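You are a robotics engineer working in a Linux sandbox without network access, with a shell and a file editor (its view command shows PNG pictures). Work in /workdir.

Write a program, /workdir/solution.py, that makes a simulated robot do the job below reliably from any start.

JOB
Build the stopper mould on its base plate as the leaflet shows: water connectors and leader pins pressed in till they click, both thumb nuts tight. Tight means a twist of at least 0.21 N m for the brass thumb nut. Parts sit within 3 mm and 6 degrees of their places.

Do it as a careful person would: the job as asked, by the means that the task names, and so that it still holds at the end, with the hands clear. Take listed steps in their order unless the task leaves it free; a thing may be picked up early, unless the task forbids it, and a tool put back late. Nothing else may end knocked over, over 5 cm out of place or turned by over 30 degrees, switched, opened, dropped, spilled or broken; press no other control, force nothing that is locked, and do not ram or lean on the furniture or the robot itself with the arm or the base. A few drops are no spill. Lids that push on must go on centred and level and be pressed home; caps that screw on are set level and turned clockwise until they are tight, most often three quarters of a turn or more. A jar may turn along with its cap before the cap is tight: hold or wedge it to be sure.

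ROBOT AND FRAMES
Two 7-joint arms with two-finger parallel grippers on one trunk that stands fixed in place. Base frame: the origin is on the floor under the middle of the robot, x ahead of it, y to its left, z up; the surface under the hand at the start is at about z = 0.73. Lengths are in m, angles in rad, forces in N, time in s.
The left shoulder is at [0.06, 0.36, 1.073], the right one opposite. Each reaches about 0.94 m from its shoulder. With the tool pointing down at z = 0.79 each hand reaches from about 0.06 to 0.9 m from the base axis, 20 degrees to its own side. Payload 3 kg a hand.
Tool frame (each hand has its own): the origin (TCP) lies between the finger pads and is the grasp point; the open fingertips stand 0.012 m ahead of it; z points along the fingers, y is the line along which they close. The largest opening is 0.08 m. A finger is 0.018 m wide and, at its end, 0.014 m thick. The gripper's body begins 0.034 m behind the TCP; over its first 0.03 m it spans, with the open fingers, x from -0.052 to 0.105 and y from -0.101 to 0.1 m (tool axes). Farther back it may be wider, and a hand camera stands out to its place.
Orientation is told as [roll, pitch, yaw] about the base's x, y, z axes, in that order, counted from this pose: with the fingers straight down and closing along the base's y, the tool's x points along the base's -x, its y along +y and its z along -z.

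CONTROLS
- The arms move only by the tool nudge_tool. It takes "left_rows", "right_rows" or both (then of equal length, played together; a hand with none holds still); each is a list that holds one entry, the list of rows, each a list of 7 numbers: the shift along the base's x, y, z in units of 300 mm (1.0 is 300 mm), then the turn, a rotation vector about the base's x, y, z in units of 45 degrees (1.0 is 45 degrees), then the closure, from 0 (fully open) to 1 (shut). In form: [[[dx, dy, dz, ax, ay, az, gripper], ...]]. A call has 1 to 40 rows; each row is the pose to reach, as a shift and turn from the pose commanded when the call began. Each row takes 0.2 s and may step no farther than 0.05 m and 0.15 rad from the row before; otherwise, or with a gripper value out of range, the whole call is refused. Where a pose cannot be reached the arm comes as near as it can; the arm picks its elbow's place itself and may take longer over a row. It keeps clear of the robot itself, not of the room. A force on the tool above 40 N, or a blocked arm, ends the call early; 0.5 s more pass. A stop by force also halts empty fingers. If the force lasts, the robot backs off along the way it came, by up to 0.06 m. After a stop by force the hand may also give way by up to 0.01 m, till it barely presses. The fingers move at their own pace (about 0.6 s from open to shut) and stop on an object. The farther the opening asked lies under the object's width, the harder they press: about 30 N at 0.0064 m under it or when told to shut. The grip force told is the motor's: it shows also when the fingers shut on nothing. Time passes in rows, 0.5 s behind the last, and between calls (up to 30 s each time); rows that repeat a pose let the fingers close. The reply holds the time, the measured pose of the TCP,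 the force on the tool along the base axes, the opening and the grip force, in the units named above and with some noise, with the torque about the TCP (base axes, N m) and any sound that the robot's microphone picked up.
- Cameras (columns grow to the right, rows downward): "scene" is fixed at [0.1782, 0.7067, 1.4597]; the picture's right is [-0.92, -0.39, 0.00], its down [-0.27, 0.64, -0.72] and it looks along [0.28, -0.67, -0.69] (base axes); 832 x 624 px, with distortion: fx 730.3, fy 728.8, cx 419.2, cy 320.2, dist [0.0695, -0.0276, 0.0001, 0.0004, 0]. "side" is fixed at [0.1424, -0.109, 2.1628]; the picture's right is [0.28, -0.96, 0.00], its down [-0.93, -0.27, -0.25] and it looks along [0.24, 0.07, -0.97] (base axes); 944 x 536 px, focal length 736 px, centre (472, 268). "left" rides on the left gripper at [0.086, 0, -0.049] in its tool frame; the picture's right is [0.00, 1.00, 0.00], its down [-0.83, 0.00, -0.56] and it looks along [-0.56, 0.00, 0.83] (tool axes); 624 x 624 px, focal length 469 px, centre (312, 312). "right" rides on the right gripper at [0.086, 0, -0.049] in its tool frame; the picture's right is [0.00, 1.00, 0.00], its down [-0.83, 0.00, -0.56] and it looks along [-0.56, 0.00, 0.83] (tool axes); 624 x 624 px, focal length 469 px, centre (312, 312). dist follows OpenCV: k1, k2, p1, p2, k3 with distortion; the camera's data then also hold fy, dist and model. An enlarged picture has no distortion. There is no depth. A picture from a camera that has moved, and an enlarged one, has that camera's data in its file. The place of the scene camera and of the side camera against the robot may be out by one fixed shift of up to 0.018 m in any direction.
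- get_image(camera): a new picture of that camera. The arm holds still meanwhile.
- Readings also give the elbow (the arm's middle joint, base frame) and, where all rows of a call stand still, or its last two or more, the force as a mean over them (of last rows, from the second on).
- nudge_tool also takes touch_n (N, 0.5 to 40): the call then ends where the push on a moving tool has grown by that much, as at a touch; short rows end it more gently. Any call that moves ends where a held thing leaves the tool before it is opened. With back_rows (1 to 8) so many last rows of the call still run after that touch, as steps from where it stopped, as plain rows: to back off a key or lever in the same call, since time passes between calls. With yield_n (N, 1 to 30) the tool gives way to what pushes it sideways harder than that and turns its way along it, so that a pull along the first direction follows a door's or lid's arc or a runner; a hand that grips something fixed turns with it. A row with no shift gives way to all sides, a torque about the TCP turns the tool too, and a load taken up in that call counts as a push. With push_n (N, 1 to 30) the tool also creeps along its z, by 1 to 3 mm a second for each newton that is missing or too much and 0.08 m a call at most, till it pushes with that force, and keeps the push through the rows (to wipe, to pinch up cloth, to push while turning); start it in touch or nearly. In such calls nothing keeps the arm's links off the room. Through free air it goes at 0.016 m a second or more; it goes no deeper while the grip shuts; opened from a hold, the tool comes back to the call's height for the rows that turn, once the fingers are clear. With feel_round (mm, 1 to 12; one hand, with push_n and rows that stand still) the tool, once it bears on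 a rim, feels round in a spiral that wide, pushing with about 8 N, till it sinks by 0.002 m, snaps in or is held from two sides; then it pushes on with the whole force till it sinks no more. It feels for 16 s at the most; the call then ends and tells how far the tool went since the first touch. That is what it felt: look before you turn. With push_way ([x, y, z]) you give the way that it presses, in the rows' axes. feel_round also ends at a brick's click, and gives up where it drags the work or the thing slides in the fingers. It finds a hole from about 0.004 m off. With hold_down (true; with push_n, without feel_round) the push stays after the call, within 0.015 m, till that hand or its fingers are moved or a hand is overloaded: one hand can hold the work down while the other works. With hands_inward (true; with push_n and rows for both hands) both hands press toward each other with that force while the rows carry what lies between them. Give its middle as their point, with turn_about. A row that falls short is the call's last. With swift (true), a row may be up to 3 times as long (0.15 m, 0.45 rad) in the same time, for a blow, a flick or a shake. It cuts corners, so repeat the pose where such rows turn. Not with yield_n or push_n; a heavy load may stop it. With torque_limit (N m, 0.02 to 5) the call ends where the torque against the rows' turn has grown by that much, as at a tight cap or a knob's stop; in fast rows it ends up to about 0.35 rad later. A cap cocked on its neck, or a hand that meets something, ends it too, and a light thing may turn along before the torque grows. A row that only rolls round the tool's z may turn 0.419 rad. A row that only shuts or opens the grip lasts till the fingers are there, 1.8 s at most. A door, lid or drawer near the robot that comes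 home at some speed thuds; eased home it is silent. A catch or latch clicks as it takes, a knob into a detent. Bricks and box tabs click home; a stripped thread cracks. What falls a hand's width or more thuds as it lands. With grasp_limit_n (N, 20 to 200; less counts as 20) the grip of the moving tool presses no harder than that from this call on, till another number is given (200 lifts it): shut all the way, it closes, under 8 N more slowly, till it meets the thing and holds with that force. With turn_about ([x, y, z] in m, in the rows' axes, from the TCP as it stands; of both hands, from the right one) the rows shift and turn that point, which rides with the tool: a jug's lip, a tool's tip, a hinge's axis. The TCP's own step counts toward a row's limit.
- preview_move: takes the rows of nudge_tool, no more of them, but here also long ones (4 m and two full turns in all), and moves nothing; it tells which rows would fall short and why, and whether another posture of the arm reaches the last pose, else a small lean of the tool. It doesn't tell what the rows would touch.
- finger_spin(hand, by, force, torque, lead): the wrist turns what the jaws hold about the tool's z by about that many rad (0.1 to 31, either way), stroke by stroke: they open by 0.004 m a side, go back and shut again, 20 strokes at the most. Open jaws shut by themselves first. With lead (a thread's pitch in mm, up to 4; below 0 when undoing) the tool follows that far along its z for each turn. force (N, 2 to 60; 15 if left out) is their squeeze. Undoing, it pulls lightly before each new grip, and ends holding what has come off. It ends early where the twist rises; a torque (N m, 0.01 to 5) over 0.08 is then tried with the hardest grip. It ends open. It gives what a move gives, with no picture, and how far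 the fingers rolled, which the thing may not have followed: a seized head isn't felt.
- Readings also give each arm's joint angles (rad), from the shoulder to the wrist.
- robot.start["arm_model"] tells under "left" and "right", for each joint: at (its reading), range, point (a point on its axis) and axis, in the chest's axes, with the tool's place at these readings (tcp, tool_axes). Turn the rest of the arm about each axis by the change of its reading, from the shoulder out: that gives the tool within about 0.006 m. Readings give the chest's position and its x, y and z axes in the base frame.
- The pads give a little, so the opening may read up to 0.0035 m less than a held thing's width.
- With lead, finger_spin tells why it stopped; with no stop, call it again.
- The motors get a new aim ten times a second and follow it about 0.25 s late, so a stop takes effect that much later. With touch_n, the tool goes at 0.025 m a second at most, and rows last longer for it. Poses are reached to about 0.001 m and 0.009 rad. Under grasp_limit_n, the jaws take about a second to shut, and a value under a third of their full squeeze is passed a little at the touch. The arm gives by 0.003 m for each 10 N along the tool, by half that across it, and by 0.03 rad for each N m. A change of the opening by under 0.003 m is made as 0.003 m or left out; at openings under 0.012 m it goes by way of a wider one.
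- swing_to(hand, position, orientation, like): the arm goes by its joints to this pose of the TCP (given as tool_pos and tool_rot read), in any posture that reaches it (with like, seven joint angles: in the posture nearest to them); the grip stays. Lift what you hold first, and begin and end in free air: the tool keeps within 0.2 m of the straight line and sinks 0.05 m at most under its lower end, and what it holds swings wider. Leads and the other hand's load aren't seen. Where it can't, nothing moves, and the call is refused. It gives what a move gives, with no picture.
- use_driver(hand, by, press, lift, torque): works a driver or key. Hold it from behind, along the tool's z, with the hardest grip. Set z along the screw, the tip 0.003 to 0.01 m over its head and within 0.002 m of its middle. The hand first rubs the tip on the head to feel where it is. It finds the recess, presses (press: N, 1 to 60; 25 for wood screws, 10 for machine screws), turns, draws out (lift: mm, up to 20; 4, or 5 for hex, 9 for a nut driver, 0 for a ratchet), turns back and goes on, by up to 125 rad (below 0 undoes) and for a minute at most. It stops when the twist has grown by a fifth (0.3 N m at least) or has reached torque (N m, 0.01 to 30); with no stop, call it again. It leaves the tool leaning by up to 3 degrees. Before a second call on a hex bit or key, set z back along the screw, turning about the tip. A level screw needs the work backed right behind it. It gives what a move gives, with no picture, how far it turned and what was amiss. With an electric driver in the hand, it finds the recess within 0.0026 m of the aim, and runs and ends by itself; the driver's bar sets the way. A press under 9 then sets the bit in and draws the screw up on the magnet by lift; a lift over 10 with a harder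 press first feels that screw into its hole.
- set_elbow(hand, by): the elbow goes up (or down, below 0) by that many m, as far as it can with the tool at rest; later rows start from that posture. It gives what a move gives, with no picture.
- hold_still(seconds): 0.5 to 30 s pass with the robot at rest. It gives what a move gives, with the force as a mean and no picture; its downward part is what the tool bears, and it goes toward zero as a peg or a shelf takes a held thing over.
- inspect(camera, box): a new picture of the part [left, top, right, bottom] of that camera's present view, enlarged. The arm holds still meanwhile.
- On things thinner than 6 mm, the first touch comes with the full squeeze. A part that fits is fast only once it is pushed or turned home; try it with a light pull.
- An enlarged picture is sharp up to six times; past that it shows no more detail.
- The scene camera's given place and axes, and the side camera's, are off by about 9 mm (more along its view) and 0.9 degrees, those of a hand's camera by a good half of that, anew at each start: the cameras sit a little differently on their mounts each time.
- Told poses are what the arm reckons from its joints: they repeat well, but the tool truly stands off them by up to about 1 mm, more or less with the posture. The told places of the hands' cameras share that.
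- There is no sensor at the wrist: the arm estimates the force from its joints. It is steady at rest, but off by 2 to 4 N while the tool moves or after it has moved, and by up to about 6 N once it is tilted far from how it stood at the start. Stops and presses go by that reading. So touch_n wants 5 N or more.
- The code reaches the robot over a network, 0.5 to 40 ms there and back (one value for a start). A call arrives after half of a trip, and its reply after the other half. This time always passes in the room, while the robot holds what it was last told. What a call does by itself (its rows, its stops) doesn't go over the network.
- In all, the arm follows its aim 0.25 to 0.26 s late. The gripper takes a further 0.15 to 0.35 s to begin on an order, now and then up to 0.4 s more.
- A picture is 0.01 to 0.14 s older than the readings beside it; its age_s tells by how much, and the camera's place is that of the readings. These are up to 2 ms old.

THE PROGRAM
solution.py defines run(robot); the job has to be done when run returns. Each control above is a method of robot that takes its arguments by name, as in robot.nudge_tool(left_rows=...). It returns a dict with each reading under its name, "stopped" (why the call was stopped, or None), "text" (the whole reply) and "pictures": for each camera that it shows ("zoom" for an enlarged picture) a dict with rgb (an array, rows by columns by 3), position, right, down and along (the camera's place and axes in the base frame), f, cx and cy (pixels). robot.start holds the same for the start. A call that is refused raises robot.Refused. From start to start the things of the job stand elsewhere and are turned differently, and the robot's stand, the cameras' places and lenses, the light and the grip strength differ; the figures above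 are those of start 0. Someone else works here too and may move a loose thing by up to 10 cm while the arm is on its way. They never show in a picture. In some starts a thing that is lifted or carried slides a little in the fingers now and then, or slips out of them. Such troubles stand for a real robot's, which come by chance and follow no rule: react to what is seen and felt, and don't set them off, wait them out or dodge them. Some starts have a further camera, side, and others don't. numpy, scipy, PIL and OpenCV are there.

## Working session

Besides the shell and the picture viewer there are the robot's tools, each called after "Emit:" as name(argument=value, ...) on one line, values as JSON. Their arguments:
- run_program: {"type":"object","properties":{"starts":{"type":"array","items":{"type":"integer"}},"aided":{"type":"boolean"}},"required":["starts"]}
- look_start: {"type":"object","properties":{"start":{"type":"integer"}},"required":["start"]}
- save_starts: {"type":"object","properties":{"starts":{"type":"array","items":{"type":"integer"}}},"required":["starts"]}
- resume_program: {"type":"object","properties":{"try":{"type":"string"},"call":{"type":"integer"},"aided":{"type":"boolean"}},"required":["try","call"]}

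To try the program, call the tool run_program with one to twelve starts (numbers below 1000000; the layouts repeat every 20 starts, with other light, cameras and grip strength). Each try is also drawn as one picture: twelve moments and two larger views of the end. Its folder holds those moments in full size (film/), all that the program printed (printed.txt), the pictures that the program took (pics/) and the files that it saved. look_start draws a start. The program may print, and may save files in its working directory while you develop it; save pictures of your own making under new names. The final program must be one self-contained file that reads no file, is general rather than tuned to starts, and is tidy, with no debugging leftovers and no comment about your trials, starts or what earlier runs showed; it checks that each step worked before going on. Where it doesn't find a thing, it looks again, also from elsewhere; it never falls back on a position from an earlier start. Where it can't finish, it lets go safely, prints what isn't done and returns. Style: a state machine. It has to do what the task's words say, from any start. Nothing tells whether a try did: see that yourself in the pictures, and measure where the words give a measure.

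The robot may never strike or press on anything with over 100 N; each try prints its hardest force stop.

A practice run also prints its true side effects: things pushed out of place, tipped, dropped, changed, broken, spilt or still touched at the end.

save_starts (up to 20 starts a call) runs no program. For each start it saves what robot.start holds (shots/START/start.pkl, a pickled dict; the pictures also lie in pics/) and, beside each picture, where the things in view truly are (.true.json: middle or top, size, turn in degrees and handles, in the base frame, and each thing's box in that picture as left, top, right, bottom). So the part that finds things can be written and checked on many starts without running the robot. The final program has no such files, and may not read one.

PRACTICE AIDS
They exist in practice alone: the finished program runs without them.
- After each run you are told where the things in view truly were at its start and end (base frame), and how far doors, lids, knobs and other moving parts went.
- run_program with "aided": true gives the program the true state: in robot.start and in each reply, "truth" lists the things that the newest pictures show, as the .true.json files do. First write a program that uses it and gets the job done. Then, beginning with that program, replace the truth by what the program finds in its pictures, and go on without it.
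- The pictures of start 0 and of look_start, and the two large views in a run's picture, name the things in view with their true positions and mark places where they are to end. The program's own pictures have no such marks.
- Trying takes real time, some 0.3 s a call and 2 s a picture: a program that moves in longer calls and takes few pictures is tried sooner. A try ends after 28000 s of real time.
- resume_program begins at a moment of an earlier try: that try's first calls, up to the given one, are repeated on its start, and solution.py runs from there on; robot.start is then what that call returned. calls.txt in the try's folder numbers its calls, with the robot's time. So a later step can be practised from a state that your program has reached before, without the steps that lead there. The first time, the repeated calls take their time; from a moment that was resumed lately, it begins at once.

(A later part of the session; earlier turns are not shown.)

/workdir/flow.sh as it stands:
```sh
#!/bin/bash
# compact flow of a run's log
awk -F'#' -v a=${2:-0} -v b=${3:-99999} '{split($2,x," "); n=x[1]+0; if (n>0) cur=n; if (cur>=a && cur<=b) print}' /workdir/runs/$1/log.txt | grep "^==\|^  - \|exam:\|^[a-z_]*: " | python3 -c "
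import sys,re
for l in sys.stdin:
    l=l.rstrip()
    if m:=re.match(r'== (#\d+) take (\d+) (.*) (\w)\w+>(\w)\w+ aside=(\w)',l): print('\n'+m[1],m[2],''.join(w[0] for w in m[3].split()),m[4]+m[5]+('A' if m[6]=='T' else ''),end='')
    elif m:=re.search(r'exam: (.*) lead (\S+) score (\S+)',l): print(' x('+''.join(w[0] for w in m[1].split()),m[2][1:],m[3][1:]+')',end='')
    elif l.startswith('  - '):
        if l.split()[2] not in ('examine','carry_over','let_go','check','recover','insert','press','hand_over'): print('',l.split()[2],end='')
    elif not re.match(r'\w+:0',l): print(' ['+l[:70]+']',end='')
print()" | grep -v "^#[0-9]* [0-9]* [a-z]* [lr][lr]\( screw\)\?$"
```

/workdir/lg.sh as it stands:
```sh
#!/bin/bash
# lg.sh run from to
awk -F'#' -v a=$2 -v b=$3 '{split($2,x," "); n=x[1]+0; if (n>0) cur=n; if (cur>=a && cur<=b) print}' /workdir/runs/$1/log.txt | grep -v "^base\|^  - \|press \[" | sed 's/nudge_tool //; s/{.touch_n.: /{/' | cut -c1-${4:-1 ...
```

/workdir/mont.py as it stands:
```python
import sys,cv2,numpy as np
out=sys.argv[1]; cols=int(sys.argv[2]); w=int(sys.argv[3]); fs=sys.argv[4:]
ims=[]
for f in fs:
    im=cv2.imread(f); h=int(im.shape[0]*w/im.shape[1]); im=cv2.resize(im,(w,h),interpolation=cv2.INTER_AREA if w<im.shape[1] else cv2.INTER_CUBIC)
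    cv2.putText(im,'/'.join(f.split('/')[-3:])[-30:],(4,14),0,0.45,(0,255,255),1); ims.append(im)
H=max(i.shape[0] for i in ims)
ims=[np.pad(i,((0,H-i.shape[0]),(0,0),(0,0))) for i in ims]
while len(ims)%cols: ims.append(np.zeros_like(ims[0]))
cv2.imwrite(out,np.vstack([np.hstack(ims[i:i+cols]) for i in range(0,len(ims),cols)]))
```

```bash
cd /workdir; cat src/g_build.py
```

```text
# ---------------------------------------------------------------- the job

LOOKOUTS = ((0.36, 0.08), (0.36, -0.15), (0.36, 0.3), (0.55, 0.08), (0.55, -0.15), (0.25, 0.08))
CALIBRATION_VIEWS = (((-0.03, 0.06), 0, (25, 15)), ((0.03, -0.06), 0, (-10, 5, 20)), ((0, 0.02), 70, (10, 0)),
                     ((0, -0.03), -90, (-5, 5)), ((0, 0.03), -90, (30, 20)), ((0.02, 0), -165, (15, 5)))
SURVEY_STATIONS = ((0.06, 0.12, 10), (0.06, 0.38, 10), (-0.14, 0.38, 20), (-0.14, 0.12, 20))
CLOSE_VIEWS = (((50, 25, 0), (15, 0)), ((-50, -25, 110, -110), (15, 0)), ((0, 20, -20), (-10, 40)))
LOOK_GAP = 0.07
HOVER_GAP = 0.014
ASIDE_AIMS = np.array([(0, 0), (1.3, 0), (-1.3, 0), (0, 1.3), (0, -1.3), (2.6, 0), (-2.6, 0)])
FREE_RUN_ENDS = {"lay": 0.0, "press": 7.5 * MM, "screw": 11.5 * MM}
PRESS_STEP = 2.5 * MM
PRESS_FORCE = 30
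SEATED = 2.8 * MM
NUT_GRIP = 6.5 * MM
PITCH = 1.5 * MM
TWIST = 0.3
ATTEMPTS = 10


class Builder:
    """The state machine. Each state is a method that returns the next one."""

    def __init__(self, robot):
        self.robot = robot
        self.hands = [Hand(robot, side) for side in ("left", "right")]
        self.site = self.planner = None
        self.thing = self.taking = self.placing = None
        self.carrier = self.held = self.rest = None
        self.moving_aside = self.over_place = self.tight = False
        self.last_seen = self.left_to_go = None
        self.attempts = self.choices = self.misses = self.surveys = 0
        self.further_looks, self.candidates = [self.survey], []

    def run(self, state):
        while state is not None:
            try:
                checkpoint(self, state)  # DEV
                state = state()
            except (Trouble, self.robot.Refused) as trouble:
                print(f"{state.__name__}: {trouble}")
                state = self.recover

    @property
    def step(self):
        return STEPS[len(self.site.built)]

    # ------------------------------------------------------------ getting about

    def other(self, hand):
        return self.hands[hand is self.hands[0]]

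    def park(self, hand):
        if gap(hand.aim, hand.home)[0] > 0.01:
            if self.site is not None:
                self.rise(hand, self.site.cruise(hand.aim, hand.home))
            hand.swing(hand.home)

    def rise(self, hand, height):
        if hand.aim[2, 3] < height - 0.01:
            hand.move(raised(hand.aim, height))

    def travel(self, hand, goal, posture=None, hang=0.0):
        """Goes up, across and comes to rest above a goal."""
        self.park(self.other(hand))
        height = self.site.cruise(hand.aim, goal, hang)
        self.rise(hand, height)
        hand.swing(raised(goal, height), posture)

    def glance(self, hand, tools, *zoom):
        """A picture from the first of some poses that the arm reaches with ease, or None."""
        if hand.opening < WIDEST:
            hand.grip(WIDEST)
        for tool in tools:
            posture = hand.arm.solve(tool)
            if posture is not None and hand.arm.strain(posture) < 2.5:
                try:
                    hand.swing(tool, posture)
                    return hand.look(*zoom)
                except Trouble as trouble:
                    print(trouble)
        return None

    def close_views(self, thing):
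        """Enlarged pictures of a thing from above whatever stands near: from two sides, or three if it went astray."""
        hand = self.hand_at(thing.middle)
        views = []
        for yaws, leans in CLOSE_VIEWS[:2 if self.site.area is None else 3]:
            tools = [looking_at(thing.middle, distance, yaw * DEG, lean * DEG)
                     for yaw in yaws for lean in leans for distance in (0.3, 0.35, 0.4, 0.45)]
            views.append(self.glance(hand, (tool for tool in tools if tool[2, 3] > self.site.cruise(hand.aim, tool) - 0.01),
                                     thing.middle, thing.kind.shape.half.max() + 0.025))
        return [view for view in views if view]

    def hand_at(self, point):
        """The hand on a point's side, raised and with the other one out of its way."""
        hand = self.hands[int(point[1] < min(self.site.base[1, 3], 0.1))]
        self.park(self.other(hand))
        self.rise(hand, self.site.level + CRUISE)
        return hand

    def glance_down(self, hand, x, y, height, lean=20):
        return self.glance(hand, [camera_at(np.array([x, y, height]), 0, (lean + more) * DEG)
                                  for more in (0, -10, 10, -20)])

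    # ------------------------------------------------------------ states: finding things

    def locate_base(self):
        """Finds the base plate and, from it, how each camera sits on its hand."""
        base = None
        for x, y in LOOKOUTS:
            hand = self.hands[y < 0]
            self.park(self.other(hand))
            view = self.glance_down(hand, x, y, 1.2 - 0.03 * self.attempts)
            base = view and find_ports(view, 0.746)
            if base is not None:
                break
        else:
            raise Trouble("the base plate is not to be seen")
        middle = carry(base, Y * Assembly.SLAB[1][1, 3])
        views = {}
        for hand in self.hands:
            self.park(self.other(hand))
            found = [self.glance(hand, [looking_at(middle + [x, y * hand.sign, 0], 0.31 + 0.02 * self.attempts,
                                                   yaw * hand.sign * DEG, lean * DEG) for lean in leans])
                     for (x, y), yaw, leans in CALIBRATION_VIEWS]
            views[hand] = [view for view in found if view]
        result = calibrate(views, base)
        if result is None:
            raise Trouble("too few pictures show the base plate clearly")
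        self.site = Site(result[0])
        self.last_seen = self.site.slab.middle
        self.planner = Planner(self.site, self.hands)
        for hand, mount in result[1].items():
            hand.mount = mount
        return self.survey

    def survey(self):
        """Looks over the whole bench, and maps the parts and whatever else stands there."""
        site = self.site
        x, y = site.base[:2, 3] + 0.06 * min(self.surveys, 1) * np.array([np.cos(self.surveys), np.sin(2 * self.surveys)])
        pairs = []
        for hand in sorted(self.hands, key=lambda each: gap(each.aim, each.home)[0] < 0.01):
            self.park(self.other(hand))
            self.rise(hand, site.level + CRUISE)
            for dx, dy, lean in SURVEY_STATIONS:
                pair = [self.glance_down(hand, x + dx + step, y + (dy + step) * hand.sign, site.level + 0.36, lean)
                        for step in (0, 0.04)]
                pairs.append([view for view in pair if view])
                if self.surveys == 0 and pair[1]:
                    site.stations.append(Station(hand, hand.aim, pair[1]))
        site.update(sum(pairs, []), upset=self.surveys > 0)
        if self.surveys == 0:
            for pair in pairs:
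                if len(pair) == 2:
                    site.add_clutter(relief(*pair, site.level, site.solids()))
        self.surveys += 1
        return self.examine

    def revisit(self, stations):
        """Takes pictures of the first survey again, to see what has changed."""
        seen = []
        for station in sorted(stations, key=lambda each: (gap(each.hand.aim, each.hand.home)[0] < 0.01, each.hand.side)):
            self.park(self.other(station.hand))
            self.rise(station.hand, self.site.level + CRUISE)
            view = self.glance(station.hand, [station.tool])
            seen += [(view, station.view)] if view else []
        if seen:
            views, earlier = zip(*seen)
            self.site.update(views, True, earlier)
        return self.examine

    def search(self):
        """Looks again around the place where something was moved or went amiss."""
        self.further_looks, self.candidates = [self.search_wide, self.survey], []
        spot = np.r_[self.last_seen[:2], self.site.level]
        return self.revisit(sorted(self.site.stations, key=lambda each: np.linalg.norm(
            each.view.project(spot) - each.view.centre + [0, 60]))[:3])

    def search_wide(self):
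        return self.revisit(self.site.stations)

    def examine(self):
        """Follows up the leads with close pictures, till all parts are found or only poor leads are left."""
        site, poor = self.site, []
        while leads := site.next_leads():
            if poor.count(leads[0].kind) < 3 + self.attempts / 2:
                others = solids_near(site.solids(), leads[0].middle)
                views = [view.apart_from(others) for view in self.close_views(leads[0])]
                thing = locate(leads, views, others, site.level)
                thing.score *= site.trust(thing) * (1 if len(views) > 1 else 0.8)
                dev_view("exam", views[0], [(thing.kind.shape, thing.frame)], f"{thing.kind.name} lead {leads[0].score:.2f} score {thing.score:.2f} at {thing.middle * 1e3} rise {thing.frame[2, 2]:.2f} moved {(thing.middle - leads[0].middle) * 1e3}") if views else None  # DEV
                if thing.score > CLEAR:
                    site.admit(thing)
                else:
                    poor.append(thing.kind)
                    self.candidates.append(thing)
                    site.blanks += leads[:1] * int(thing.score < PLAUSIBLE)
        needed = SURE if self.further_looks else max(SURE - 0.04 * (self.attempts + 1), PLAUSIBLE)
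        for thing in sorted(self.candidates, key=by_score, reverse=True):
            if thing.score > needed:
                site.admit(thing)
        if site.area is None:
            site.area = cv2.convexHull(np.vstack([thing.footprint() for thing in site.known]))[:, 0]
        dev_survey(self, None)  # DEV
        return self.further_looks.pop(0) if site.missing and self.further_looks else self.choose

    # ------------------------------------------------------------ states: getting hold of a part

    def choose(self):
        """Chooses the part for the next step and how to handle it."""
        self.choices += 1
        if len(self.site.built) == len(STEPS) or self.choices > 2 * ATTEMPTS:
            return self.finish
        things = [thing for thing in self.site.things if thing.kind is self.step.kind]
        if not things:
            raise Trouble(f"no {self.step.kind.name} is to be seen")
        (stances, _), self.thing = min(((self.planner.plan(thing), thing) for thing in things),
                                       key=lambda option: option[0][1])
        early = self.planner.foresight() if self.attempts < ATTEMPTS / 2 else None
        self.moving_aside = early is not None or stances is None
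        if self.moving_aside:
            self.thing, stances = early or self.planner.clearing(things) or (self.thing, None)
        self.last_seen = self.thing.middle
        if stances is None:
            return self.shove
        self.taking, self.placing = stances
        return self.take

    def shove(self):
        """Pushes a part that the fingers cannot get round along the bench."""
        thing = self.thing
        stance, way = self.planner.shoving(thing) or (None, None)
        if stance is None:
            self.site.doubt(thing)
            raise Trouble(f"there is no way to take the {thing.kind.name}")
        hand, above = stance.hand, shift(z=LOOK_GAP) @ stance.tool
        with self.site.risking(hand, stance.tool):
            self.travel(hand, above, stance.posture)
            hand.opening = 0.0
            hand.move(above)
            self.site.doubt(thing)
            hand.move(stance.tool, stride=5 * MM, touch_n=8)
            hand.move(shift(*way) @ stance.tool, stride=5 * MM, touch_n=15)
        hand.move(shift(*LOOK_GAP * Z - SHOVE_GAP * unit(way)) @ hand.aim, stride=0.01)
        self.last_seen = thing.middle + way
        return self.search

    def sight(self, hand):
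        """Looks at the chosen part from close by, and returns how its pose is to be corrected."""
        thing = self.thing
        view = hand.look(thing.middle, thing.kind.shape.half.max() + 0.015) if thing.lies else hand.look()
        others = solids_near(self.site.solids(thing), thing.middle)
        seen = faced(settle_around(thing, [view], others), [view], others)
        dev_view("take", view, [(thing.kind.shape, seen.frame)], f"score {seen.score:.2f} edges {support(thing.kind.shape, seen.frame, [view], 0.6 * MM, others, True)[0]:.2f} moved {(seen.middle - thing.middle) * 1e3} turn {gap(seen.frame, thing.frame)[1] / DEG:.1f}")  # DEV
        needed = PLAUSIBLE if gap(seen.frame, thing.frame)[0] < 2.5 * MM else SURE
        if support(thing.kind.shape, seen.frame, [view], 0.6 * MM, others, even=True)[0] < needed:
            self.site.doubt(thing)
            raise Trouble(f"the {thing.kind.name} is not where it was")
        return seen.frame @ inverse(thing.frame)

    def take(self):
        """Looks at the part from close by, grips it and lifts it."""
        thing, stance = self.thing, self.taking
        hand, above, inward = stance.hand, shift(z=LOOK_GAP) @ stance.tool, self.planner.inward(thing, stance)
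        with self.site.risking(hand, stance.tool):
            self.travel(hand, above, stance.posture)
            hand.opening = stance.hold.opening + 0.02 * (stance.hold.opening < WIDEST - 0.02)
            hand.move(above)
        change = self.sight(hand)
        thing.frame, tool = change @ thing.frame, change @ stance.tool
        if np.greater(gap(tool, stance.tool), (5 * MM, 8 * DEG)).any():
            return self.choose
        hand.opening = stance.hold.opening
        with self.site.risking(hand, tool):
            hand.move(shift(z=LOOK_GAP - 0.01) @ tool)
            self.site.doubt(thing)
            hand.move(tool, stride=5 * MM, touch_n=8)
            hand.grip(0)
            if hand.width < 2 * MM and thing.score < SURE:
                self.site.phantoms.append(thing)
            self.check_grip(hand, stance.hold)
            self.held, self.rest = inverse(hand.tool) @ change @ stance.frame, change @ stance.frame
            hand.move(shift(z=0.03) @ hand.aim, stride=5 * MM, touch_n=20)
        self.carrier = hand
        for tool in inward:
            hand.move(change @ tool, stride=0.02)
        self.check_grip(hand, stance.hold)
        return self.set_aside if self.moving_aside else self.carry_over if thing.stands else self.hand_over

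    def check_grip(self, hand, hold):
        """A part taken askew, to be moved aside, may straighten between the pads."""
        least = 4 * MM if self.moving_aside and self.thing.lies else hold.width - 4.5 * MM
        if not least < hand.width < hold.width + 2 * MM:
            raise Trouble(f"the {hand.side} hand does not hold the {self.thing.kind.name} as it should")

    @property
    def hang(self):
        """How far the held part may reach below the tool."""
        return np.linalg.norm(carry(self.held, self.thing.kind.shape.corners(0)) * [0.3, 0.3, 1], axis=1).max()

    def find_held(self, views, others=()):
        """Finds how the part sits in the fingers, and returns its pose."""
        tool, shape = self.carrier.tool, self.thing.kind.shape
        found = find_in_fingers(shape, tool @ self.held, tool, views, others)
        if found is None:
            raise Trouble(f"the {self.thing.kind.name} is not to be made out between the fingers")
        self.held = inverse(tool) @ found
        return found

    def release(self, hold):
        """Lets go and draws the fingers up."""
        hand, self.carrier = self.carrier, None
        self.site.leads.clear()
        hand.grip(hand.width + 2 * hold.slack + MM)
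        hand.move(shift(z=LOOK_GAP) @ hand.aim, stride=0.01)

    def set_aside(self):
        """Sets the part down on a free spot."""
        hand, thing = self.carrier, Thing(self.thing.kind, self.rest)
        stance = self.placing if self.moving_aside else self.planner.resting(
            thing, Hold(inverse(self.held), hand.width), hand)
        if stance is None:
            raise Trouble(f"there is no room to set the {thing.kind.name} down")
        self.travel(hand, stance.tool, stance.posture, self.hang)
        self.last_seen, self.over_place = stance.frame[:3, 3], False
        hand.move(shift(z=0.04) @ stance.tool)
        hand.glide(stance.tool, stride=2 * MM, touch_n=6)
        self.check_grip(hand, stance.hold)
        self.release(stance.hold)
        self.site.things.append(Thing(thing.kind, stance.frame, SURE))
        return self.search

    def hand_over(self):
        """Passes a part that did not stand upright to the other hand, which takes it by its top."""
        giver, taker, hold = self.carrier, self.placing.hand, self.placing.hold
        turn = meeting_turn(self.thing.kind, self.taking.hold, hold)
        meeting = self.planner.meeting(giver, inverse(self.held), taker, turn @ hold.tool)
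        self.travel(giver, meeting @ inverse(self.held), hang=self.hang)
        self.check_grip(giver, self.taking.hold)
        taker.opening = hold.opening + 4 * MM
        taker.swing(meeting @ turn @ hold.tool @ shift(z=-0.15))
        taker.move(taker.aim @ shift(z=0.1))
        frame = self.find_held([taker.look(), giver.look()]) @ turn
        taker.move(frame @ hold.tool @ shift(z=-0.035))
        taker.move(frame @ hold.tool, stride=4 * MM, touch_n=8)
        taker.grip(0)
        self.check_grip(taker, hold)
        self.carrier, self.held, self.rest = taker, inverse(taker.tool) @ frame, pose()
        giver.grip(self.taking.hold.opening + 4 * MM)
        giver.move(giver.aim @ shift(z=-0.12))
        self.check_grip(taker, hold)
        return self.carry_over

    # ------------------------------------------------------------ states: putting a part in

    def hover(self, tool):
        """The pose above a placing one at which the part is a little over what guides it."""
        mouth = self.site.base[2, 3] + self.step.mouth * MM
        return shift(z=mouth + HOVER_GAP - (tool @ self.held)[2, 3]) @ tool

    def carry_over(self):
        """Brings the part over its place."""
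        hand, stance = self.carrier, self.placing
        hover = self.hover(stance.tool)
        self.travel(hand, hover, stance.posture, self.hang + 0.03)
        self.over_place = True
        if not hand.glide(hover, stride=5 * MM, touch_n=8):
            hand.back_off(Z * 0.02)
        self.check_grip(hand, stance.hold)
        return self.insert

    def insert(self):
        """Lines the part up by sight and lowers it. After a miss it aims a little to one side."""
        site, step, hand, stance = self.site, self.step, self.carrier, self.placing
        view = hand.look()
        tall = [(shape, frame) for shape, frame in site.mould() if shape.height > 0.06]
        found = self.find_held([view], tall)
        if np.greater(gap(inverse(self.held), stance.hold.tool), (4 * MM, 4 * DEG)).any():
            stance = self.planner.placings(step, Hold(inverse(self.held), stance.hold.width), site.cloud()).get(hand)
            self.placing = stance or self.placing
            return self.carry_over if stance else self.set_aside
        base = site.base if isinstance(step.kind.shape, Block) else site.base_in(view, step, found)
        aside = spin(Z, heading(hand.aim))[:3, :2] @ ASIDE_AIMS[self.misses % len(ASIDE_AIMS)] * MM
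        goal = shift(*aside) @ base @ inverse(site.base) @ stance.frame @ inverse(self.held)
        hand.move(self.hover(goal))
        hand.glide(shift(z=FREE_RUN_ENDS[step.finish] - MM) @ goal, stride=3 * MM, touch_n=10)
        self.check_grip(hand, stance.hold)
        self.left_to_go = hand.tool[2, 3] - goal[2, 3]
        print(f"    short {self.left_to_go * 1e3:.1f}")  # DEV
        if self.left_to_go < FREE_RUN_ENDS[step.finish] + 2 * MM:
            return self.press if step.finish == "press" else self.let_go
        self.misses += 1
        hand.move(self.hover(hand.aim), stride=5 * MM)
        if self.misses % len(ASIDE_AIMS) == 0:
            raise Trouble(f"the {step.kind.name} does not go in")
        return self.insert

    def press(self):
        """Presses the part in till it clicks. The arm's give makes the force; its sideways give is made up for."""
        hand = self.carrier
        start, idle, clicked = hand.tool[:3, 3], hand.force[2], False
        inward = unit((hand.arm.points[0] - start) * [1, 1, 0])
        for _ in range(10):
            stray = (hand.tool[:3, 3] - start) * [1, 1, 0]
            hand.glide(shift(*PRESS_STEP * (0.15 * inward - Z) - stray) @ hand.aim, stride=MM, pause=2)
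            clicked = clicked or bool(hand.reply.get("heard"))
            print(f"    press {(hand.tool[:3, 3] - start) * 1e3} F={hand.force}")  # DEV
            if hand.reply["stopped"] or hand.force[2] - idle > (10 if clicked else PRESS_FORCE):
                break
        hand.ease()
        return self.let_go

    def let_go(self):
        self.release(self.placing.hold)
        return self.check

    def screw(self):
        """Runs the nut down its rod and tightens it, with the fingertips just above the leader pins."""
        hand, shape = self.placing.hand, self.step.kind.shape
        home = carry(self.site.base @ self.step.place, Z * (shape.height + FINGERTIP - NUT_GRIP))

        def above(height, like):
            return tool_down(home + Z * height, heading(like @ DOWNWARD))

        if np.linalg.norm((hand.aim[:3, 3] - home)[:2]) > 0.01:
            self.travel(hand, above(0, self.placing.tool), self.placing.posture)
        hand.opening = 2 * shape.half[0] + 3 * FINGER_ROOM
        hand.move(above(0.04, hand.aim))
        for _ in range(12):
            hand.move(above(self.left_to_go, hand.aim), stride=5 * MM, touch_n=8)
            angle = np.clip(2 * np.pi * self.left_to_go / PITCH + 2, 5, 16)
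            self.left_to_go = max(self.left_to_go - PITCH * hand.twirl(angle, TWIST, PITCH) / (2 * np.pi), 0)
            self.tight = "twist" in (hand.reply["stopped"] or "")
            if self.tight:
                break
        else:
            raise Trouble("the thumb nut does not come tight")
        hand.move(shift(z=LOOK_GAP) @ hand.aim)
        return self.check

    def tap(self):
        """Presses down the high end of a plate that is cocked on its guides."""
        stance, hand = self.placing, self.placing.hand
        above = shift(z=self.left_to_go + 0.03) @ stance.tool
        self.travel(hand, above, stance.posture)
        hand.opening = 0.0
        hand.move(above)
        hand.glide(shift(z=-8 * MM) @ stance.tool, stride=4 * MM, touch_n=20)
        self.site.setbacks.append((hand, stance.tool))
        hand.back_off(Z * LOOK_GAP)
        return self.check

    def check(self):
        """Sees whether the part sits at its place, if need be from another side too."""
        site, step, hand = self.site, self.step, self.placing.hand
        loose_nut = step.finish == "screw" and not self.tight
        highest = SEATED + loose_nut * FREE_RUN_ENDS["screw"]
        self.over_place = self.tight = False
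        found, height = site.seating(step, hand.look())
        for yaw in (40, -40):
            if found.score < SURE or height > highest or not found.stands:
                self.rise(hand, site.level + CRUISE)
                target = carry(site.base @ step.place, Z * step.kind.shape.half)
                view = self.glance(hand, [looking_at(target, 0.26, yaw * DEG, lean * DEG) for lean in (-10, 5)])
                if view is not None:
                    found, height = max((found, height), site.seating(step, view), key=lambda option: option[0].score)
        self.last_seen = found.middle
        if found.score < PLAUSIBLE:
            raise Trouble(f"the {step.kind.name} is not at its place")
        if step.finish == "screw" and height < SEATED + FREE_RUN_ENDS["screw"] and (loose_nut or height > SEATED):
            self.left_to_go, self.over_place = max(height, 0), True
            self.attempts += not loose_nut
            return self.screw if self.attempts <= ATTEMPTS else self.finish
        cocked = isinstance(step.kind.shape, Block) and SEATED < height < (step.mouth - step.z - 6) * MM
        if cocked and self.attempts < ATTEMPTS / 2 and (stance := self.planner.tapping(found, step)):
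            self.placing, self.left_to_go, self.over_place = stance, height, True
            self.attempts += 1
            return self.tap
        if height > SEATED or not found.stands:
            site.things.append(Thing(step.kind, found.straightened().frame, found.score))
            raise Trouble(f"the {step.kind.name} sits " + (f"{height / MM:.0f} mm too high" if found.stands else "upside down"))
        site.built.append(step)
        site.setbacks.clear()
        self.attempts = self.choices = self.misses = 0
        return self.choose

    # ------------------------------------------------------------ states: trouble and the end

    def recover(self):
        """Frees the hands after a trouble, and goes on from what they then hold."""
        self.attempts += 1
        if self.attempts > ATTEMPTS:
            return self.finish
        if self.site is None:
            return self.locate_base
        if self.carrier is not None:
            self.carrier.grip(0)
            if self.carrier.width < 2 * MM:
                self.last_seen, self.carrier = self.carrier.tool[:3, 3], None
        for hand in self.hands:
            if hand is not self.carrier:
                hand.withdraw()
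        if self.carrier is None:
            return self.check if self.over_place else self.search
        if self.moving_aside or self.attempts % 2 == 0:
            return self.set_aside
        return self.carry_over if self.carrier is self.placing.hand else self.hand_over

    def finish(self):
        """Puts down what is still held, takes the hands away and tells how far the job got."""
        if self.carrier is not None:
            with contextlib.suppress(Trouble, self.robot.Refused):
                self.set_aside()
        for hand in sorted(self.hands, key=lambda each: each.tool[2, 3]):
            with contextlib.suppress(Trouble, self.robot.Refused):
                if hand is self.carrier:
                    hand.withdraw()
                self.park(hand)
        undone = STEPS[len(self.site.built) if self.site else 0:]
        print("Not done: " + ", ".join(step.kind.name for step in undone) if undone else "The mould is built.")
        return None


def run(robot):
    builder = Builder(robot)
    builder.run(builder.locate_base)
```

```bash
cd /workdir; bash lg.sh 028_start37 250 400 170 | head -150; ls runs/028_start37 | head -100 | tr '\n' ' '
```

```text
    #250 t=422 right {10} z=0.835 F=[1.8, 2.4, 1.0] w=0.0072 g=37.3  
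    short -1.2
    #251 t=423 right {} z=0.835 F=[1.2, 1.1, 1.2] w=0.016 g=0.1  
    #253 check: score 0.80 shift [-0.27 -0.01 -0.21] tilt 0.1 base [0.09 0.09 0.05]
== #253 take 6 red retainer plate left>left aside=False
    #258 take: score 0.91 edges 0.91 moved [-0.03 -0.58  0.  ] turn 0.0
    #260 t=439 left {8} z=0.7457 F=[0.3, -0.3, -0.5] w=0.0648 g=0.1  
    #261 t=441 left {} z=0.7457 F=[-0.6, -0.7, 4.4] w=0.0556 g=37.1  
    #262 t=443 left {20} z=0.775 F=[-1.1, -1.4, -4.0] w=0.0556 g=36.6  
    #263 t=444 left {} z=0.9406 F=[-0.2, -0.3, -1.4] w=0.0 g=26.0 the held thing left the tool; the commanded pose is now the measured one 
carry_over: the left hand was held up (stopped in row 5 (left hand): the held thing left the tool; the commanded pose is now the measured one)
    #265 t=447 left {} z=0.9402 F=[-0.1, -0.2, -1.2] w=0.008 g=0.0  
rb:0.93 bcp:0.90 rb:0.89 scp:0.87 lr:0.79 pr:0.79 tn:0.96 tn:0.95 rs:0.96 cc:0.91 cc:0.91 rs:0.96 cc:0.91 lp:0.76 lp:0.77 rrp:1.09
== #273 take 6 red retainer plate left>left aside=False
    #276 take: score 0.91 edges 0.91 moved [-0.26 -0.33  0.  ] turn 0.1
    #278 t=469 left {8} z=0.7455 F=[-0.4, -0.8, 0.0] w=0.064 g=0.1  
    #279 t=471 left {} z=0.7455 F=[-0.7, -0.9, 0.2] w=0.0556 g=36.9  
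    #280 t=473 left {20} z=0.7758 F=[-0.3, -0.7, -5.6] w=0.0556 g=37.3  
    #283 t=480 left {8} z=0.8719 F=[0.4, -0.7, -1.8] w=0.0556 g=36.7  
    #284 held: near 0.87 far 0.87 [0.57 0.04] shift [ 0.55 -0.13  0.12] turn 0.1
    #286 t=487 left {10} z=0.8166 F=[1.7, -0.8, -1.7] w=0.0556 g=37.2  
    short -0.9
    #287 t=488 left {} z=0.8166 F=[1.5, -0.7, -0.1] w=0.0644 g=0.0  
    #289 check: score 0.97 shift [-0.23 -0.17  0.27] tilt 0.2 base [-0.24  0.12 -0.57]
== #289 take 7 return spring left>left aside=False
    #293 take: score 0.89 edges 0.89 moved [-0.04 -0.14  0.  ] turn 0.0
    #295 t=501 left {8} z=0.7565 F=[-0.6, -1.2, 0.1] w=0.0328 g=0.0  
    #296 t=502 left {} z=0.7565 F=[-0.5, -1.1, 0.3] w=0.024 g=37.4  
    #297 t=504 left {20} z=0.7871 F=[-0.5, -1.2, -1.6] w=0.0 g=29.0 the held thing left the tool; the commanded pose is now the measured one 
take: the left hand was held up (stopped in row 7 (left hand): the held thing left the tool; the commanded pose is now the measured one)
    #298 t=505 left {} z=0.7872 F=[-0.6, -1.1, -1.5] w=0.008 g=0.0  
    #313 exam: return spring lead 1.00 score 0.00 at [554.59 106.67 741.25] rise 1.00 moved [-0.7  -0.68  0.  ]
    #319 exam: return spring lead 0.56 score 0.52 at [565.34  74.31 741.25] rise 1.00 moved [0.01 0.76 0.  ]
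rb:0.93 bcp:0.90 rb:0.89 scp:0.87 lr:0.79 pr:0.79 tn:0.96 tn:0.95 cc:0.91 cc:0.91 rs:0.96 cc:0.91 lp:0.76 lp:0.77
    #344 exam: return spring lead 0.57 score 0.54 at [565.05  74.34 741.25] rise 1.00 moved [-0.59  1.05  0.  ]
    #350 exam: return spring lead 0.26 score 0.11 at [519.36 579.69 741.25] rise 1.00 moved [ 6.97 -1.04  0.  ]
rb:0.93 bcp:0.90 rb:0.89 scp:0.87 lr:0.79 pr:0.79 tn:0.96 tn:0.95 cc:0.91 cc:0.91 rs:0.96 cc:0.91 lp:0.76 lp:0.77
    #390 exam: return spring lead 0.52 score 0.54 at [564.6   74.49 741.25] rise 1.00 moved [-1.55  0.18 -0.25]
rb:0.93 bcp:0.90 rb:0.89 scp:0.87 lr:0.79 pr:0.79 tn:0.96 tn:0.95 cc:0.91 cc:0.91 rs:0.96 cc:0.91 lp:0.76 lp:0.77 rs:0.54
== #390 take 7 return spring left>left aside=False
    #393 take: score 0.51 edges 0.51 moved [ 0.11 -0.06  0.  ] turn 0.0
    #395 t=640 left {8} z=0.7574 F=[-1.1, -1.1, 2.2] w=0.0332 g=1.6  
    #396 t=642 left {} z=0.757 F=[-0.6, -1.0, 0.2] w=0.032 g=37.2  
take: the left hand does not hold the return spring as it should
    #397 t=644 left {} z=0.757 F=[-0.5, -1.1, 0.2] w=0.0396 g=0.1  
calls.txt dev_0066_exam.jpg dev_0070_exam.jpg dev_0075_exam.jpg dev_0080_exam.jpg dev_0084_exam.jpg dev_0088_exam.jpg dev_0092_exam.jpg dev_0096_exam.jpg dev_0100_exam.jpg dev_0104_exam.jpg dev_0108_exam.jpg dev_0112_take.jpg dev_0124_held.jpg dev_0133_held.jpg dev_0145_check.jpg dev_0150_take.jpg dev_0162_held.jpg dev_0171_held.jpg dev_0183_check.jpg dev_0188_take.jpg dev_0196_held.jpg dev_0201_check.jpg dev_0206_take.jpg dev_0214_held.jpg dev_0219_check.jpg dev_0223_take.jpg dev_0231_held.jpg dev_0236_check.jpg dev_0240_take.jpg dev_0248_held.jpg dev_0253_check.jpg dev_0258_take.jpg dev_0273_masks.jpg dev_0276_take.jpg dev_0284_held.jpg dev_0289_check.jpg dev_0293_take.jpg dev_0307_masks.jpg dev_0313_exam.jpg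 dev_0319_exam.jpg dev_0337_masks.jpg dev_0344_exam.jpg dev_0350_exam.jpg dev_0390_exam.jpg dev_0393_take.jpg dev_0407_masks.jpg dev_0414_exam.jpg dev_0431_masks.jpg dev_0438_exam.jpg dev_0478_exam.jpg dev_0482_take.jpg dev_0496_masks.jpg dev_0502_exam.jpg dev_0519_masks.jpg dev_0526_exam.jpg dev_0566_exam.jpg dev_0569_take.jpg dev_0579_held.jpg dev_0584_check.jpg dev_0588_take.jpg dev_0602_masks.jpg dev_0609_exam.jpg dev_0626_masks.jpg dev_0633_exam.jpg dev_0673_exam.jpg dev_0677_take.jpg dev_0691_masks.jpg dev_0697_exam.jpg dev_0714_masks.jpg dev_0721_exam.jpg dev_0761_exam.jpg dev_0767_exam.jpg dev_0770_take.jpg dev_0784_masks.jpg dev_0791_exam.jpg dev_0808_masks.jpg dev_0815_exam.jpg dev_0855_exam.jpg dev_0859_take.jpg dev_0870_masks.jpg dev_0876_exam.jpg dev_0893_masks.jpg dev_0900_exam.jpg dev_0940_exam.jpg dev_0946_exam.jpg dev_0952_exam.jpg dev_0956_take.jpg dev_0970_masks.jpg dev_0976_exam.jpg dev_0993_masks.jpg dev_1000_exam.jpg dev_1040_exam.jpg dev_1043_take.jpg dev_1057_masks.jpg dev_1064_exam.jpg dev_1071_exam.jpg dev_1088_masks.jpg dev_1094_exam.jpg dev_1134_exam.jpg 
```

```bash
cd /workdir; R=runs/028_start37; python3 mont.py v/m1.png 3 520 $R/dev_0293_take.jpg $R/dev_0307_masks.jpg $R/dev_0319_exam.jpg $R/dev_0393_take.jpg $R/dev_0337_masks.jpg $R/dev_1134_exam.jpg; bash flow.sh 028_start37 | wc -l; cat src/d_find.py
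```

```text
15


# ---------------------------------------------------------------- finding things

FAINT, PLAUSIBLE, SURE, CLEAR = 0.2, 0.4, 0.6, 0.7
STRAY = 0.15


class Overview:
    """Several views of the bench, laid together as if seen from straight above.
    Things are looked for only so far as they may stray from an area, if one is given."""

    STEP = 1.5 * MM

    def __init__(self, views, level, area):
        eyes = np.array([view.eye[:2] for view in views])
        self.views, self.level, self.low = views, level, eyes.min(axis=0) - [0.15, 0.22]
        self.size = tuple(np.ceil((eyes.max(axis=0) + [0.3, 0.22] - self.low) / self.STEP).astype(int))
        cells = np.dstack(np.meshgrid(*map(np.arange, self.size))) * self.STEP + self.low
        points = np.insert(cells, 2, level, axis=-1)
        self.within = ~self.cover([]) if area is None else cv2.distanceTransform(
            np.uint8(~self.cover([area])), cv2.DIST_L2, 3) < STRAY / self.STEP
        self.sheets = []
        for view in views:
            seen = view.shows(points[::4, ::4].reshape(-1, 3)).reshape(points[::4, ::4].shape[:2])
            seen = cv2.erode(cv2.resize(seen.astype(np.float32), self.size), np.ones((5, 5)))
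            left, top, width, height = cv2.boundingRect(np.uint8(seen > 0))
            seen, pixels = seen[top:top + height, left:left + width], view.project(points[top:top + height, left:left + width])
            rgb, heeded = sample(cv2.GaussianBlur(view.rgb, (0, 0), 0.8), pixels), sample(view.heeded, pixels) * seen / 255
            edges = bearings(structure(rgb / view.white, 0.6), 3 * view.faint) * heeded[..., None]
            self.sheets.append((view, np.array([left, top]), np.dstack([edges, seen]).astype(np.float16), rgb))

    def layer(self, height, colour):
        """Edge directions and one colour's presence at a height above the bench. Steel shows by its glints."""
        total = np.zeros((*self.size[::-1], 4), np.float32)
        for view, corner, edges, rgb in self.sheets:
            edges, ratio = np.float32(edges), 1 - height / (view.eye[2] - self.level)
            warp = np.c_[np.eye(2) * ratio, (view.eye[:2] - self.low) / self.STEP * (1 - ratio) + corner * ratio]
            glints = cv2.dilate(np.hypot(edges[..., 0], edges[..., 1]), np.ones((2, 2)))
            paint = glints if colour == "steel" else colour_match(colour, rgb / view.white, view.level) * edges[..., 2]
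            total += cv2.warpAffine(np.dstack([edges, paint]).astype(np.float32), warp, self.size)
        return total[..., [0, 1, 3]] / np.maximum(total[..., 2:3], 1)

    def cover(self, polygons):
        """The cells that these polygons cover."""
        mask = np.zeros(self.size[::-1], np.uint8)
        for polygon in polygons:
            cv2.fillConvexPoly(mask, np.rint((polygon - self.low) / self.STEP).astype(np.int32), 1)
        return mask > 0

    def floors(self, known):
        """The heights at which a thing may rest, each with its free cells: the bench's, then the plates' and racks'."""
        tops = np.array([thing.top - self.level for thing in known])
        flat = np.array([isinstance(thing.kind.shape, Block) for thing in known])
        found = [(0.0, self.within & ~self.cover(thing.footprint(2 * MM) for thing in known))]
        for height in np.unique(np.round(tops[flat], 3)):
            under, over = (itertools.compress(known, chosen)
                           for chosen in (flat & (np.abs(tops - height) < MM), tops > height + 3 * MM))
            found.append((height, self.cover(thing.footprint(8 * MM) for thing in under)
                          & ~self.cover(thing.footprint() for thing in over)))
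        return [(height, free) for height, free in found if free.any()]

    def guesses(self, kind, attitude, floor, free):
        """The poses at which a resting thing's outline and colour suit the free cells, as (merit, pose)."""
        shape = kind.shape
        rest = shift(z=floor) @ shape.attitudes()[attitude]
        above = carry(inverse(rest), Z * 5.0)
        edges = shape.edges(above)
        points, tangents = carry(rest, edges[:, :3]), edges[:, 3:] @ rest[:3, :3].T
        if isinstance(shape, Turned) and attitude != "lying":
            radii = np.hypot(points[:, 0], points[:, 1])
            plain = np.abs(points[:, 2] - points[radii > 0.9 * radii.max(), 2].max()) < 3 * MM
        else:
            plain = points[:, 2] > carry(rest, Z * shape.half)[2] - MM
        points, tangents = points[plain], tangents[plain]
        weights = rarity(tangents)[:, None] * (1 - tangents[:, 2:] ** 2)
        colour, low, high = kind.paint[0]
        skin = carry(rest, shape.skin(above, low * MM, high * MM))
        around = np.insert(trace(Thing(kind, rest).footprint(5 * MM), 2 * MM), 2, 0, axis=1)
        radius = np.linalg.norm(around, axis=1).max()
        reach = int(radius / self.STEP) + 3
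        left, top, width, height = cv2.boundingRect(free.astype(np.uint8))
        layer = cv2.copyMakeBorder(self.layer(np.median(points[:, 2]), colour), *[reach] * 4, cv2.BORDER_CONSTANT)
        layer = layer[top:top + height + 2 * reach, left:left + width + 2 * reach]
        if isinstance(shape, Block):
            yaws = np.linspace(0, np.pi, int(np.pi * radius / (4 * MM)), endpoint=False)
        else:
            layer[..., 2] -= long_patches(layer[..., 2], int(1.3 * reach))
            yaws = np.linspace(0, 2 * np.pi, int(radius / MM), endpoint=False) if attitude == "lying" else [0.0]
        best, best_yaw = np.full((height, width), -1, np.float32), np.zeros((height, width))
        correlate = correlator(layer)
        for yaw in yaws:
            template = np.zeros((2 * reach + 1, 2 * reach + 1, 3), np.float32)
            doubled = 2 * (np.arctan2(tangents[:, 1], tangents[:, 0]) + yaw)
            directions = np.c_[np.cos(doubled), np.sin(doubled), 0 * doubled] * weights
            for marks, values in ((points, directions), (skin, 0.5 * Z), (around, -0.6 * Z)):
                cells = np.rint(carry(spin(Z, yaw), marks) / self.STEP).astype(int) + reach
                np.add.at(template, (cells[:, 1], cells[:, 0]), values / max(len(marks), 1))
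            merit = correlate(cv2.GaussianBlur(template, (0, 0), 0.7))[:height, :width]
            best_yaw[merit > best] = yaw
            best = np.maximum(best, merit)
        best[~free[top:top + height, left:left + width]] = -1
        peaks = np.argwhere((best == cv2.dilate(best, np.ones((9, 9)))) & (best > 0.12))
        return [(best[row, column], shift(*self.low + self.STEP * np.array([left + column, top + row]), self.level)
                 @ spin(Z, best_yaw[row, column]) @ rest) for row, column in sorted(peaks, key=lambda at: -best[*at])[:16]]

    def leads(self, kind, known, upset):
        """Where a thing of this kind may be. An upset one may rest any way up, and on other things."""
        ways = itertools.product(kind.shape.attitudes() if upset else [kind.rests], self.floors(known)[:None if upset else 1])
        guesses = [guess for attitude, (floor, free) in ways for guess in self.guesses(kind, attitude, floor, free)]
        solids = [(thing.kind.shape, thing.frame) for thing in known]
        found = []
        for merit, frame in sorted(guesses, key=lambda guess: -guess[0])[:40]:
            lead = Thing(kind, frame)
            lead = settle(lead, self.views, others=solids_near(solids, lead.middle) if upset else ())
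            found.append(Thing(kind, lead.frame, (lead.score + merit) / 2) if upset else lead)
            if not upset and len({tuple(each.middle.round(2)) for each in found if each.score > CLEAR}) > kind.count + 1:
                break
        return [lead for lead in found if lead.score > FAINT]


def correlator(image):
    """A function that correlates an image with a template, summed over the channels."""
    rows, columns = map(cv2.getOptimalDFTSize, image.shape[:2])

    def spectra(source):
        return [cv2.dft(cv2.copyMakeBorder(plane, 0, rows - plane.shape[0], 0, columns - plane.shape[1], cv2.BORDER_CONSTANT),
                        nonzeroRows=len(plane)) for plane in cv2.split(source)]

    own = spectra(image)
    return lambda template: cv2.idft(sum(cv2.mulSpectrums(a, b, 0, conjB=True) for a, b in zip(own, spectra(template))),
                                     flags=cv2.DFT_SCALE | cv2.DFT_REAL_OUTPUT)


def solids_near(solids, point):
    """Those of some (shape, pose) that may hide a point from a camera above it."""
    return [(shape, frame) for shape, frame in solids
            if np.linalg.norm(carry(frame, Z * shape.half) - point) < np.linalg.norm(shape.half) + 0.08]


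def long_patches(image, reach):
    """The part of an image's brightness that belongs to patches at least twice this long."""
    opened = []
    for angle in np.arange(8) * np.pi / 8:
        end = np.rint(reach * np.array([np.cos(angle), np.sin(angle)])).astype(int)
        kernel = cv2.line(np.zeros((2 * reach + 1,) * 2, np.uint8), reach - end, reach + end, 1)
        opened.append(cv2.morphologyEx(image, cv2.MORPH_OPEN, kernel))
    return np.max(opened, axis=0)


def nearest_views(views, point):
    return sorted((view for view in views if view.shows(point[None])[0]),
                  key=lambda view: np.linalg.norm(view.eye - point))[:4]


def graded(kind, frame, views, others=()):
    """A thing, scored by how well its edges and its colours show. Each view may be a little off,
    and a glare may hide the colours in some."""
    shares, counts, paints = [], [], []
    for view in views:
        own = fit(kind.shape, frame, [view], freedoms([(X, 0.5 * MM), (Y, 0.5 * MM)]), 1.5 * MM, others)
        share, count = support(kind.shape, own, [view], 0.6 * MM, others, even=True)
        shares, counts = shares + [share], counts + [count]
        paints.append(paint_match(kind, own, view, others) if count else 0)
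    if not any(counts):
        return Thing(kind, frame)
    paint = (np.average(paints, weights=counts) + max(paints)) / 2
    return Thing(kind, frame, np.average(shares, weights=counts) * np.clip(0.2 + 2 * paint, 0, 1))


def by_score(thing):
    return thing.score


def settle(thing, views, reach=5 * MM, others=()):
    """Shifts and turns a resting thing to suit the views, and scores it. One that lies is tried both ways round."""
    shape, views = thing.kind.shape, nearest_views(views, thing.middle)
    ways = freedoms([(X, reach), (Y, reach)], [(Z, 0.15 if thing.has_heading else 0)])
    starts = [thing] + [thing.turned(rotation(Z * np.pi))] * int(thing.lies and not shape.reversible)
    return max((graded(thing.kind, fit(shape, start.frame, views, ways, reach, others, thing.middle), views, others)
                for start in starts), key=by_score)


def settle_around(thing, views, others):
    """The same for a thing that may have moved or rolled a little."""
    found = settle(thing, views, 4 * MM, others)
    for angle in np.arange(6) * np.pi / 3:
        if found.score < CLEAR:
            start = Thing(thing.kind, shift(6 * MM * np.cos(angle), 6 * MM * np.sin(angle)) @ thing.frame)
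            found = max(found, settle(start, views, 4 * MM, others), key=lambda option: option.score + 0.03 * (option is found))
    return max(found, settle(found, views, 2 * MM, others), key=by_score) if found.lies else found


def faced(thing, views, others):
    """A plate whose faces differ, turned over if the holes that show are those of its other face."""
    shape = thing.kind.shape
    if not isinstance(shape, Block) or shape.reversible:
        return thing

    def evidence(frame):
        share, count = support(shape, frame, views, 0.6 * MM, others)
        return (share - 0.3) * count

    over = thing.frame @ shape.attitudes()["inverted"]
    return Thing(thing.kind, over, thing.score) if evidence(over) > evidence(thing.frame) + 5 else thing


def leaning_poses(thing, views, others):
    """Poses at which a thing may lean on something, from ever finer samples round the most promising ones."""
    shape = thing.kind.shape
    tilt = min(15 * MM / shape.half.max(), 0.3)
    spread = np.array([9 * MM] * 3 + [tilt, tilt, tilt * isinstance(shape, Block)])
    samples = np.random.default_rng(0).normal(size=(4000, 6))
    samples[0] = 0
    frames = thing.frame[None]
    for fineness in (1, 0.4, 0.16):
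        twists, motions = samples * spread * fineness, np.tile(np.eye(4), (len(samples), 1, 1))
        motions[:, :3, :3] = Rotation.from_rotvec(twists[:, 3:]).as_matrix()
        motions[:, :3, 3] = twists[:, :3] + Z * shape.half - motions[:, :3, :3] @ (Z * shape.half)
        frames = frames[np.arange(len(samples)) % len(frames)] @ motions
        frames = frames[np.argsort(-promise(shape, frames, views, (0.3 + 1.5 * fineness) * MM, others))[:20]]
    return frames[::4]


def locate(leads, views, others, level):
    """The thing that close views show at some leads. It may also lean on something that stands at this level."""
    resting = max((settle_around(lead, views, others) for lead in leads), key=by_score)
    if resting.score > CLEAR or len(views) < 2:
        return faced(resting, views, others)
    kind, shape = resting.kind, resting.kind.shape
    ways = freedoms([(axis, 2 * MM) for axis in (X, Y, Z)], [(axis, 3 * MM / shape.half.max()) for axis in (X, Y, Z)])
    starts = [lead.turned(rotation(Z * half)) for lead in leads for half in (0, np.pi)[:1 + lead.lies]]
    frames = [fit(shape, frame, views, ways, 3 * MM, others, Thing(kind, frame).middle)
              for start in starts for frame in leaning_poses(start, views, others)]
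    frames = [frame for frame in frames if carry(frame, shape.corners(0))[:, 2].min() > level - 2 * MM]
    best = max(frames, key=lambda frame: support(shape, frame, views, 0.6 * MM, others, even=True)[0], default=resting.frame)
    leaning = graded(kind, best, views, others)
    return faced(leaning if leaning.score > resting.score + 0.1 else resting, views, others)


def find_in_fingers(shape, frame, tool, views, others):
    """The pose of a held part, which may have slid or swung between the pads, or None."""
    x, y, z = tool[:3, :3].T
    ways = freedoms([(x, 1.5 * MM), (y, MM), (z, 1.5 * MM)], [(x, 0.01), (y, 0.02), (z, 0.01)])

    def merit(option, tolerance=0.4 * MM):
        distance, angle = gap(option, frame)
        return support(shape, option, views, tolerance, others)[0] - 6 * distance - 0.15 * angle

    slides = itertools.product(np.arange(-9, 10, 3) * MM, np.arange(-6, 13, 3) * MM, np.arange(-32, 33, 4) * DEG)
    starts = [tool @ shift(dx, 0, dz) @ spin(Y, swing) @ inverse(tool) @ frame for dx, dz, swing in slides]
    starts = [frame, *sorted(starts, key=lambda option: -merit(option, 1.2 * MM))[:16]]
    near, *far = (fit(shape, start, views, ways, 3 * MM, others, tool[:3, 3]) for start in starts)
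    far = max(far, key=merit)
    dev_view("held", views[0], [(shape, near)], f"near {merit(near):.2f} far {merit(far):.2f} {np.array(gap(far, frame)) / (MM, DEG)} shift {(near[:3, 3] - frame[:3, 3]) @ tool[:3, :3] * 1e3} turn {gap(near, frame)[1] / DEG:.1f}", others)  # DEV
    if merit(far) > max(merit(near) + 0.1, 0.75 * PLAUSIBLE):
        return far
    return near if merit(near) > FAINT else None


def relief(view, partner, level, solids):
    """Points on whatever else stands about, from two pictures taken a little apart."""
    def detail(source):
        grey = cv2.pyrDown(source.image.mean(axis=2))
        return grey - cv2.GaussianBlur(grey, (0, 0), 3)

    def lens(source):
        return np.array([[source.focal, 0, source.centre[0]], [0, source.focal, source.centre[1]], [0, 0, 2]]) / 2

    def window(image):
        return cv2.blur(image, (7, 7))

    first, second = detail(view), detail(partner)
    between = inverse(partner.camera) @ view.camera
    step = 2 / (view.focal * np.linalg.norm(between[:3, 3]))
    nearness = np.arange(0.7, 7.5, step)
    energy = window(first * first)
    likeness = np.zeros((len(nearness), *first.shape), np.float32)
    for layer, value in zip(likeness, nearness):
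        warp = lens(partner) @ (between[:3, :3] + value * np.outer(between[:3, 3], Z)) @ np.linalg.inv(lens(view))
        warped = cv2.warpPerspective(second, warp, first.shape[::-1], flags=cv2.WARP_INVERSE_MAP | cv2.INTER_LINEAR)
        layer[:] = 2 * window(first * warped) / (energy + window(warped * warped) + 2)
    best = np.array([row.argmax(axis=0) + 1 for row in likeness[1:-1].swapaxes(0, 1)])
    before, at, after = np.take_along_axis(likeness, best + np.array([-1, 0, 1])[:, None, None], 0)
    np.put_along_axis(likeness, np.clip(best + np.arange(-2, 3)[:, None, None], 0, len(nearness) - 1), -1, 0)
    rival = likeness.max(axis=0)
    fine = np.clip(0.5 * (before - after) / np.minimum(before - 2 * at + after, -1e-6), -0.5, 0.5)
    pixels = 2 * np.dstack(np.meshgrid(*map(np.arange, first.shape[::-1])))
    rays = np.insert((pixels - view.centre) / view.focal, 2, 1, axis=-1)
    points = carry(view.camera, rays / (nearness[best] + fine * step)[..., None])
    smooth = np.abs(best - cv2.medianBlur(best.astype(np.uint8), 9)) <= 1
    sure = ((at > 0.75) & (at > rival + 0.12) & smooth & (points[..., 2] > level + 14 * MM)).astype(np.uint8)
    for shape, frame in (*view.screens, *solids):
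        cv2.fillConvexPoly(sure, np.rint(view.outline(shape, frame, 12 * MM) / 2).astype(np.int32), 0)
    _, patches, facts, _ = cv2.connectedComponentsWithStats(cv2.morphologyEx(sure, cv2.MORPH_OPEN, np.ones((3, 3))))
    return points[(patches > 0) & (facts[patches, cv2.CC_STAT_AREA] > 300)]
```

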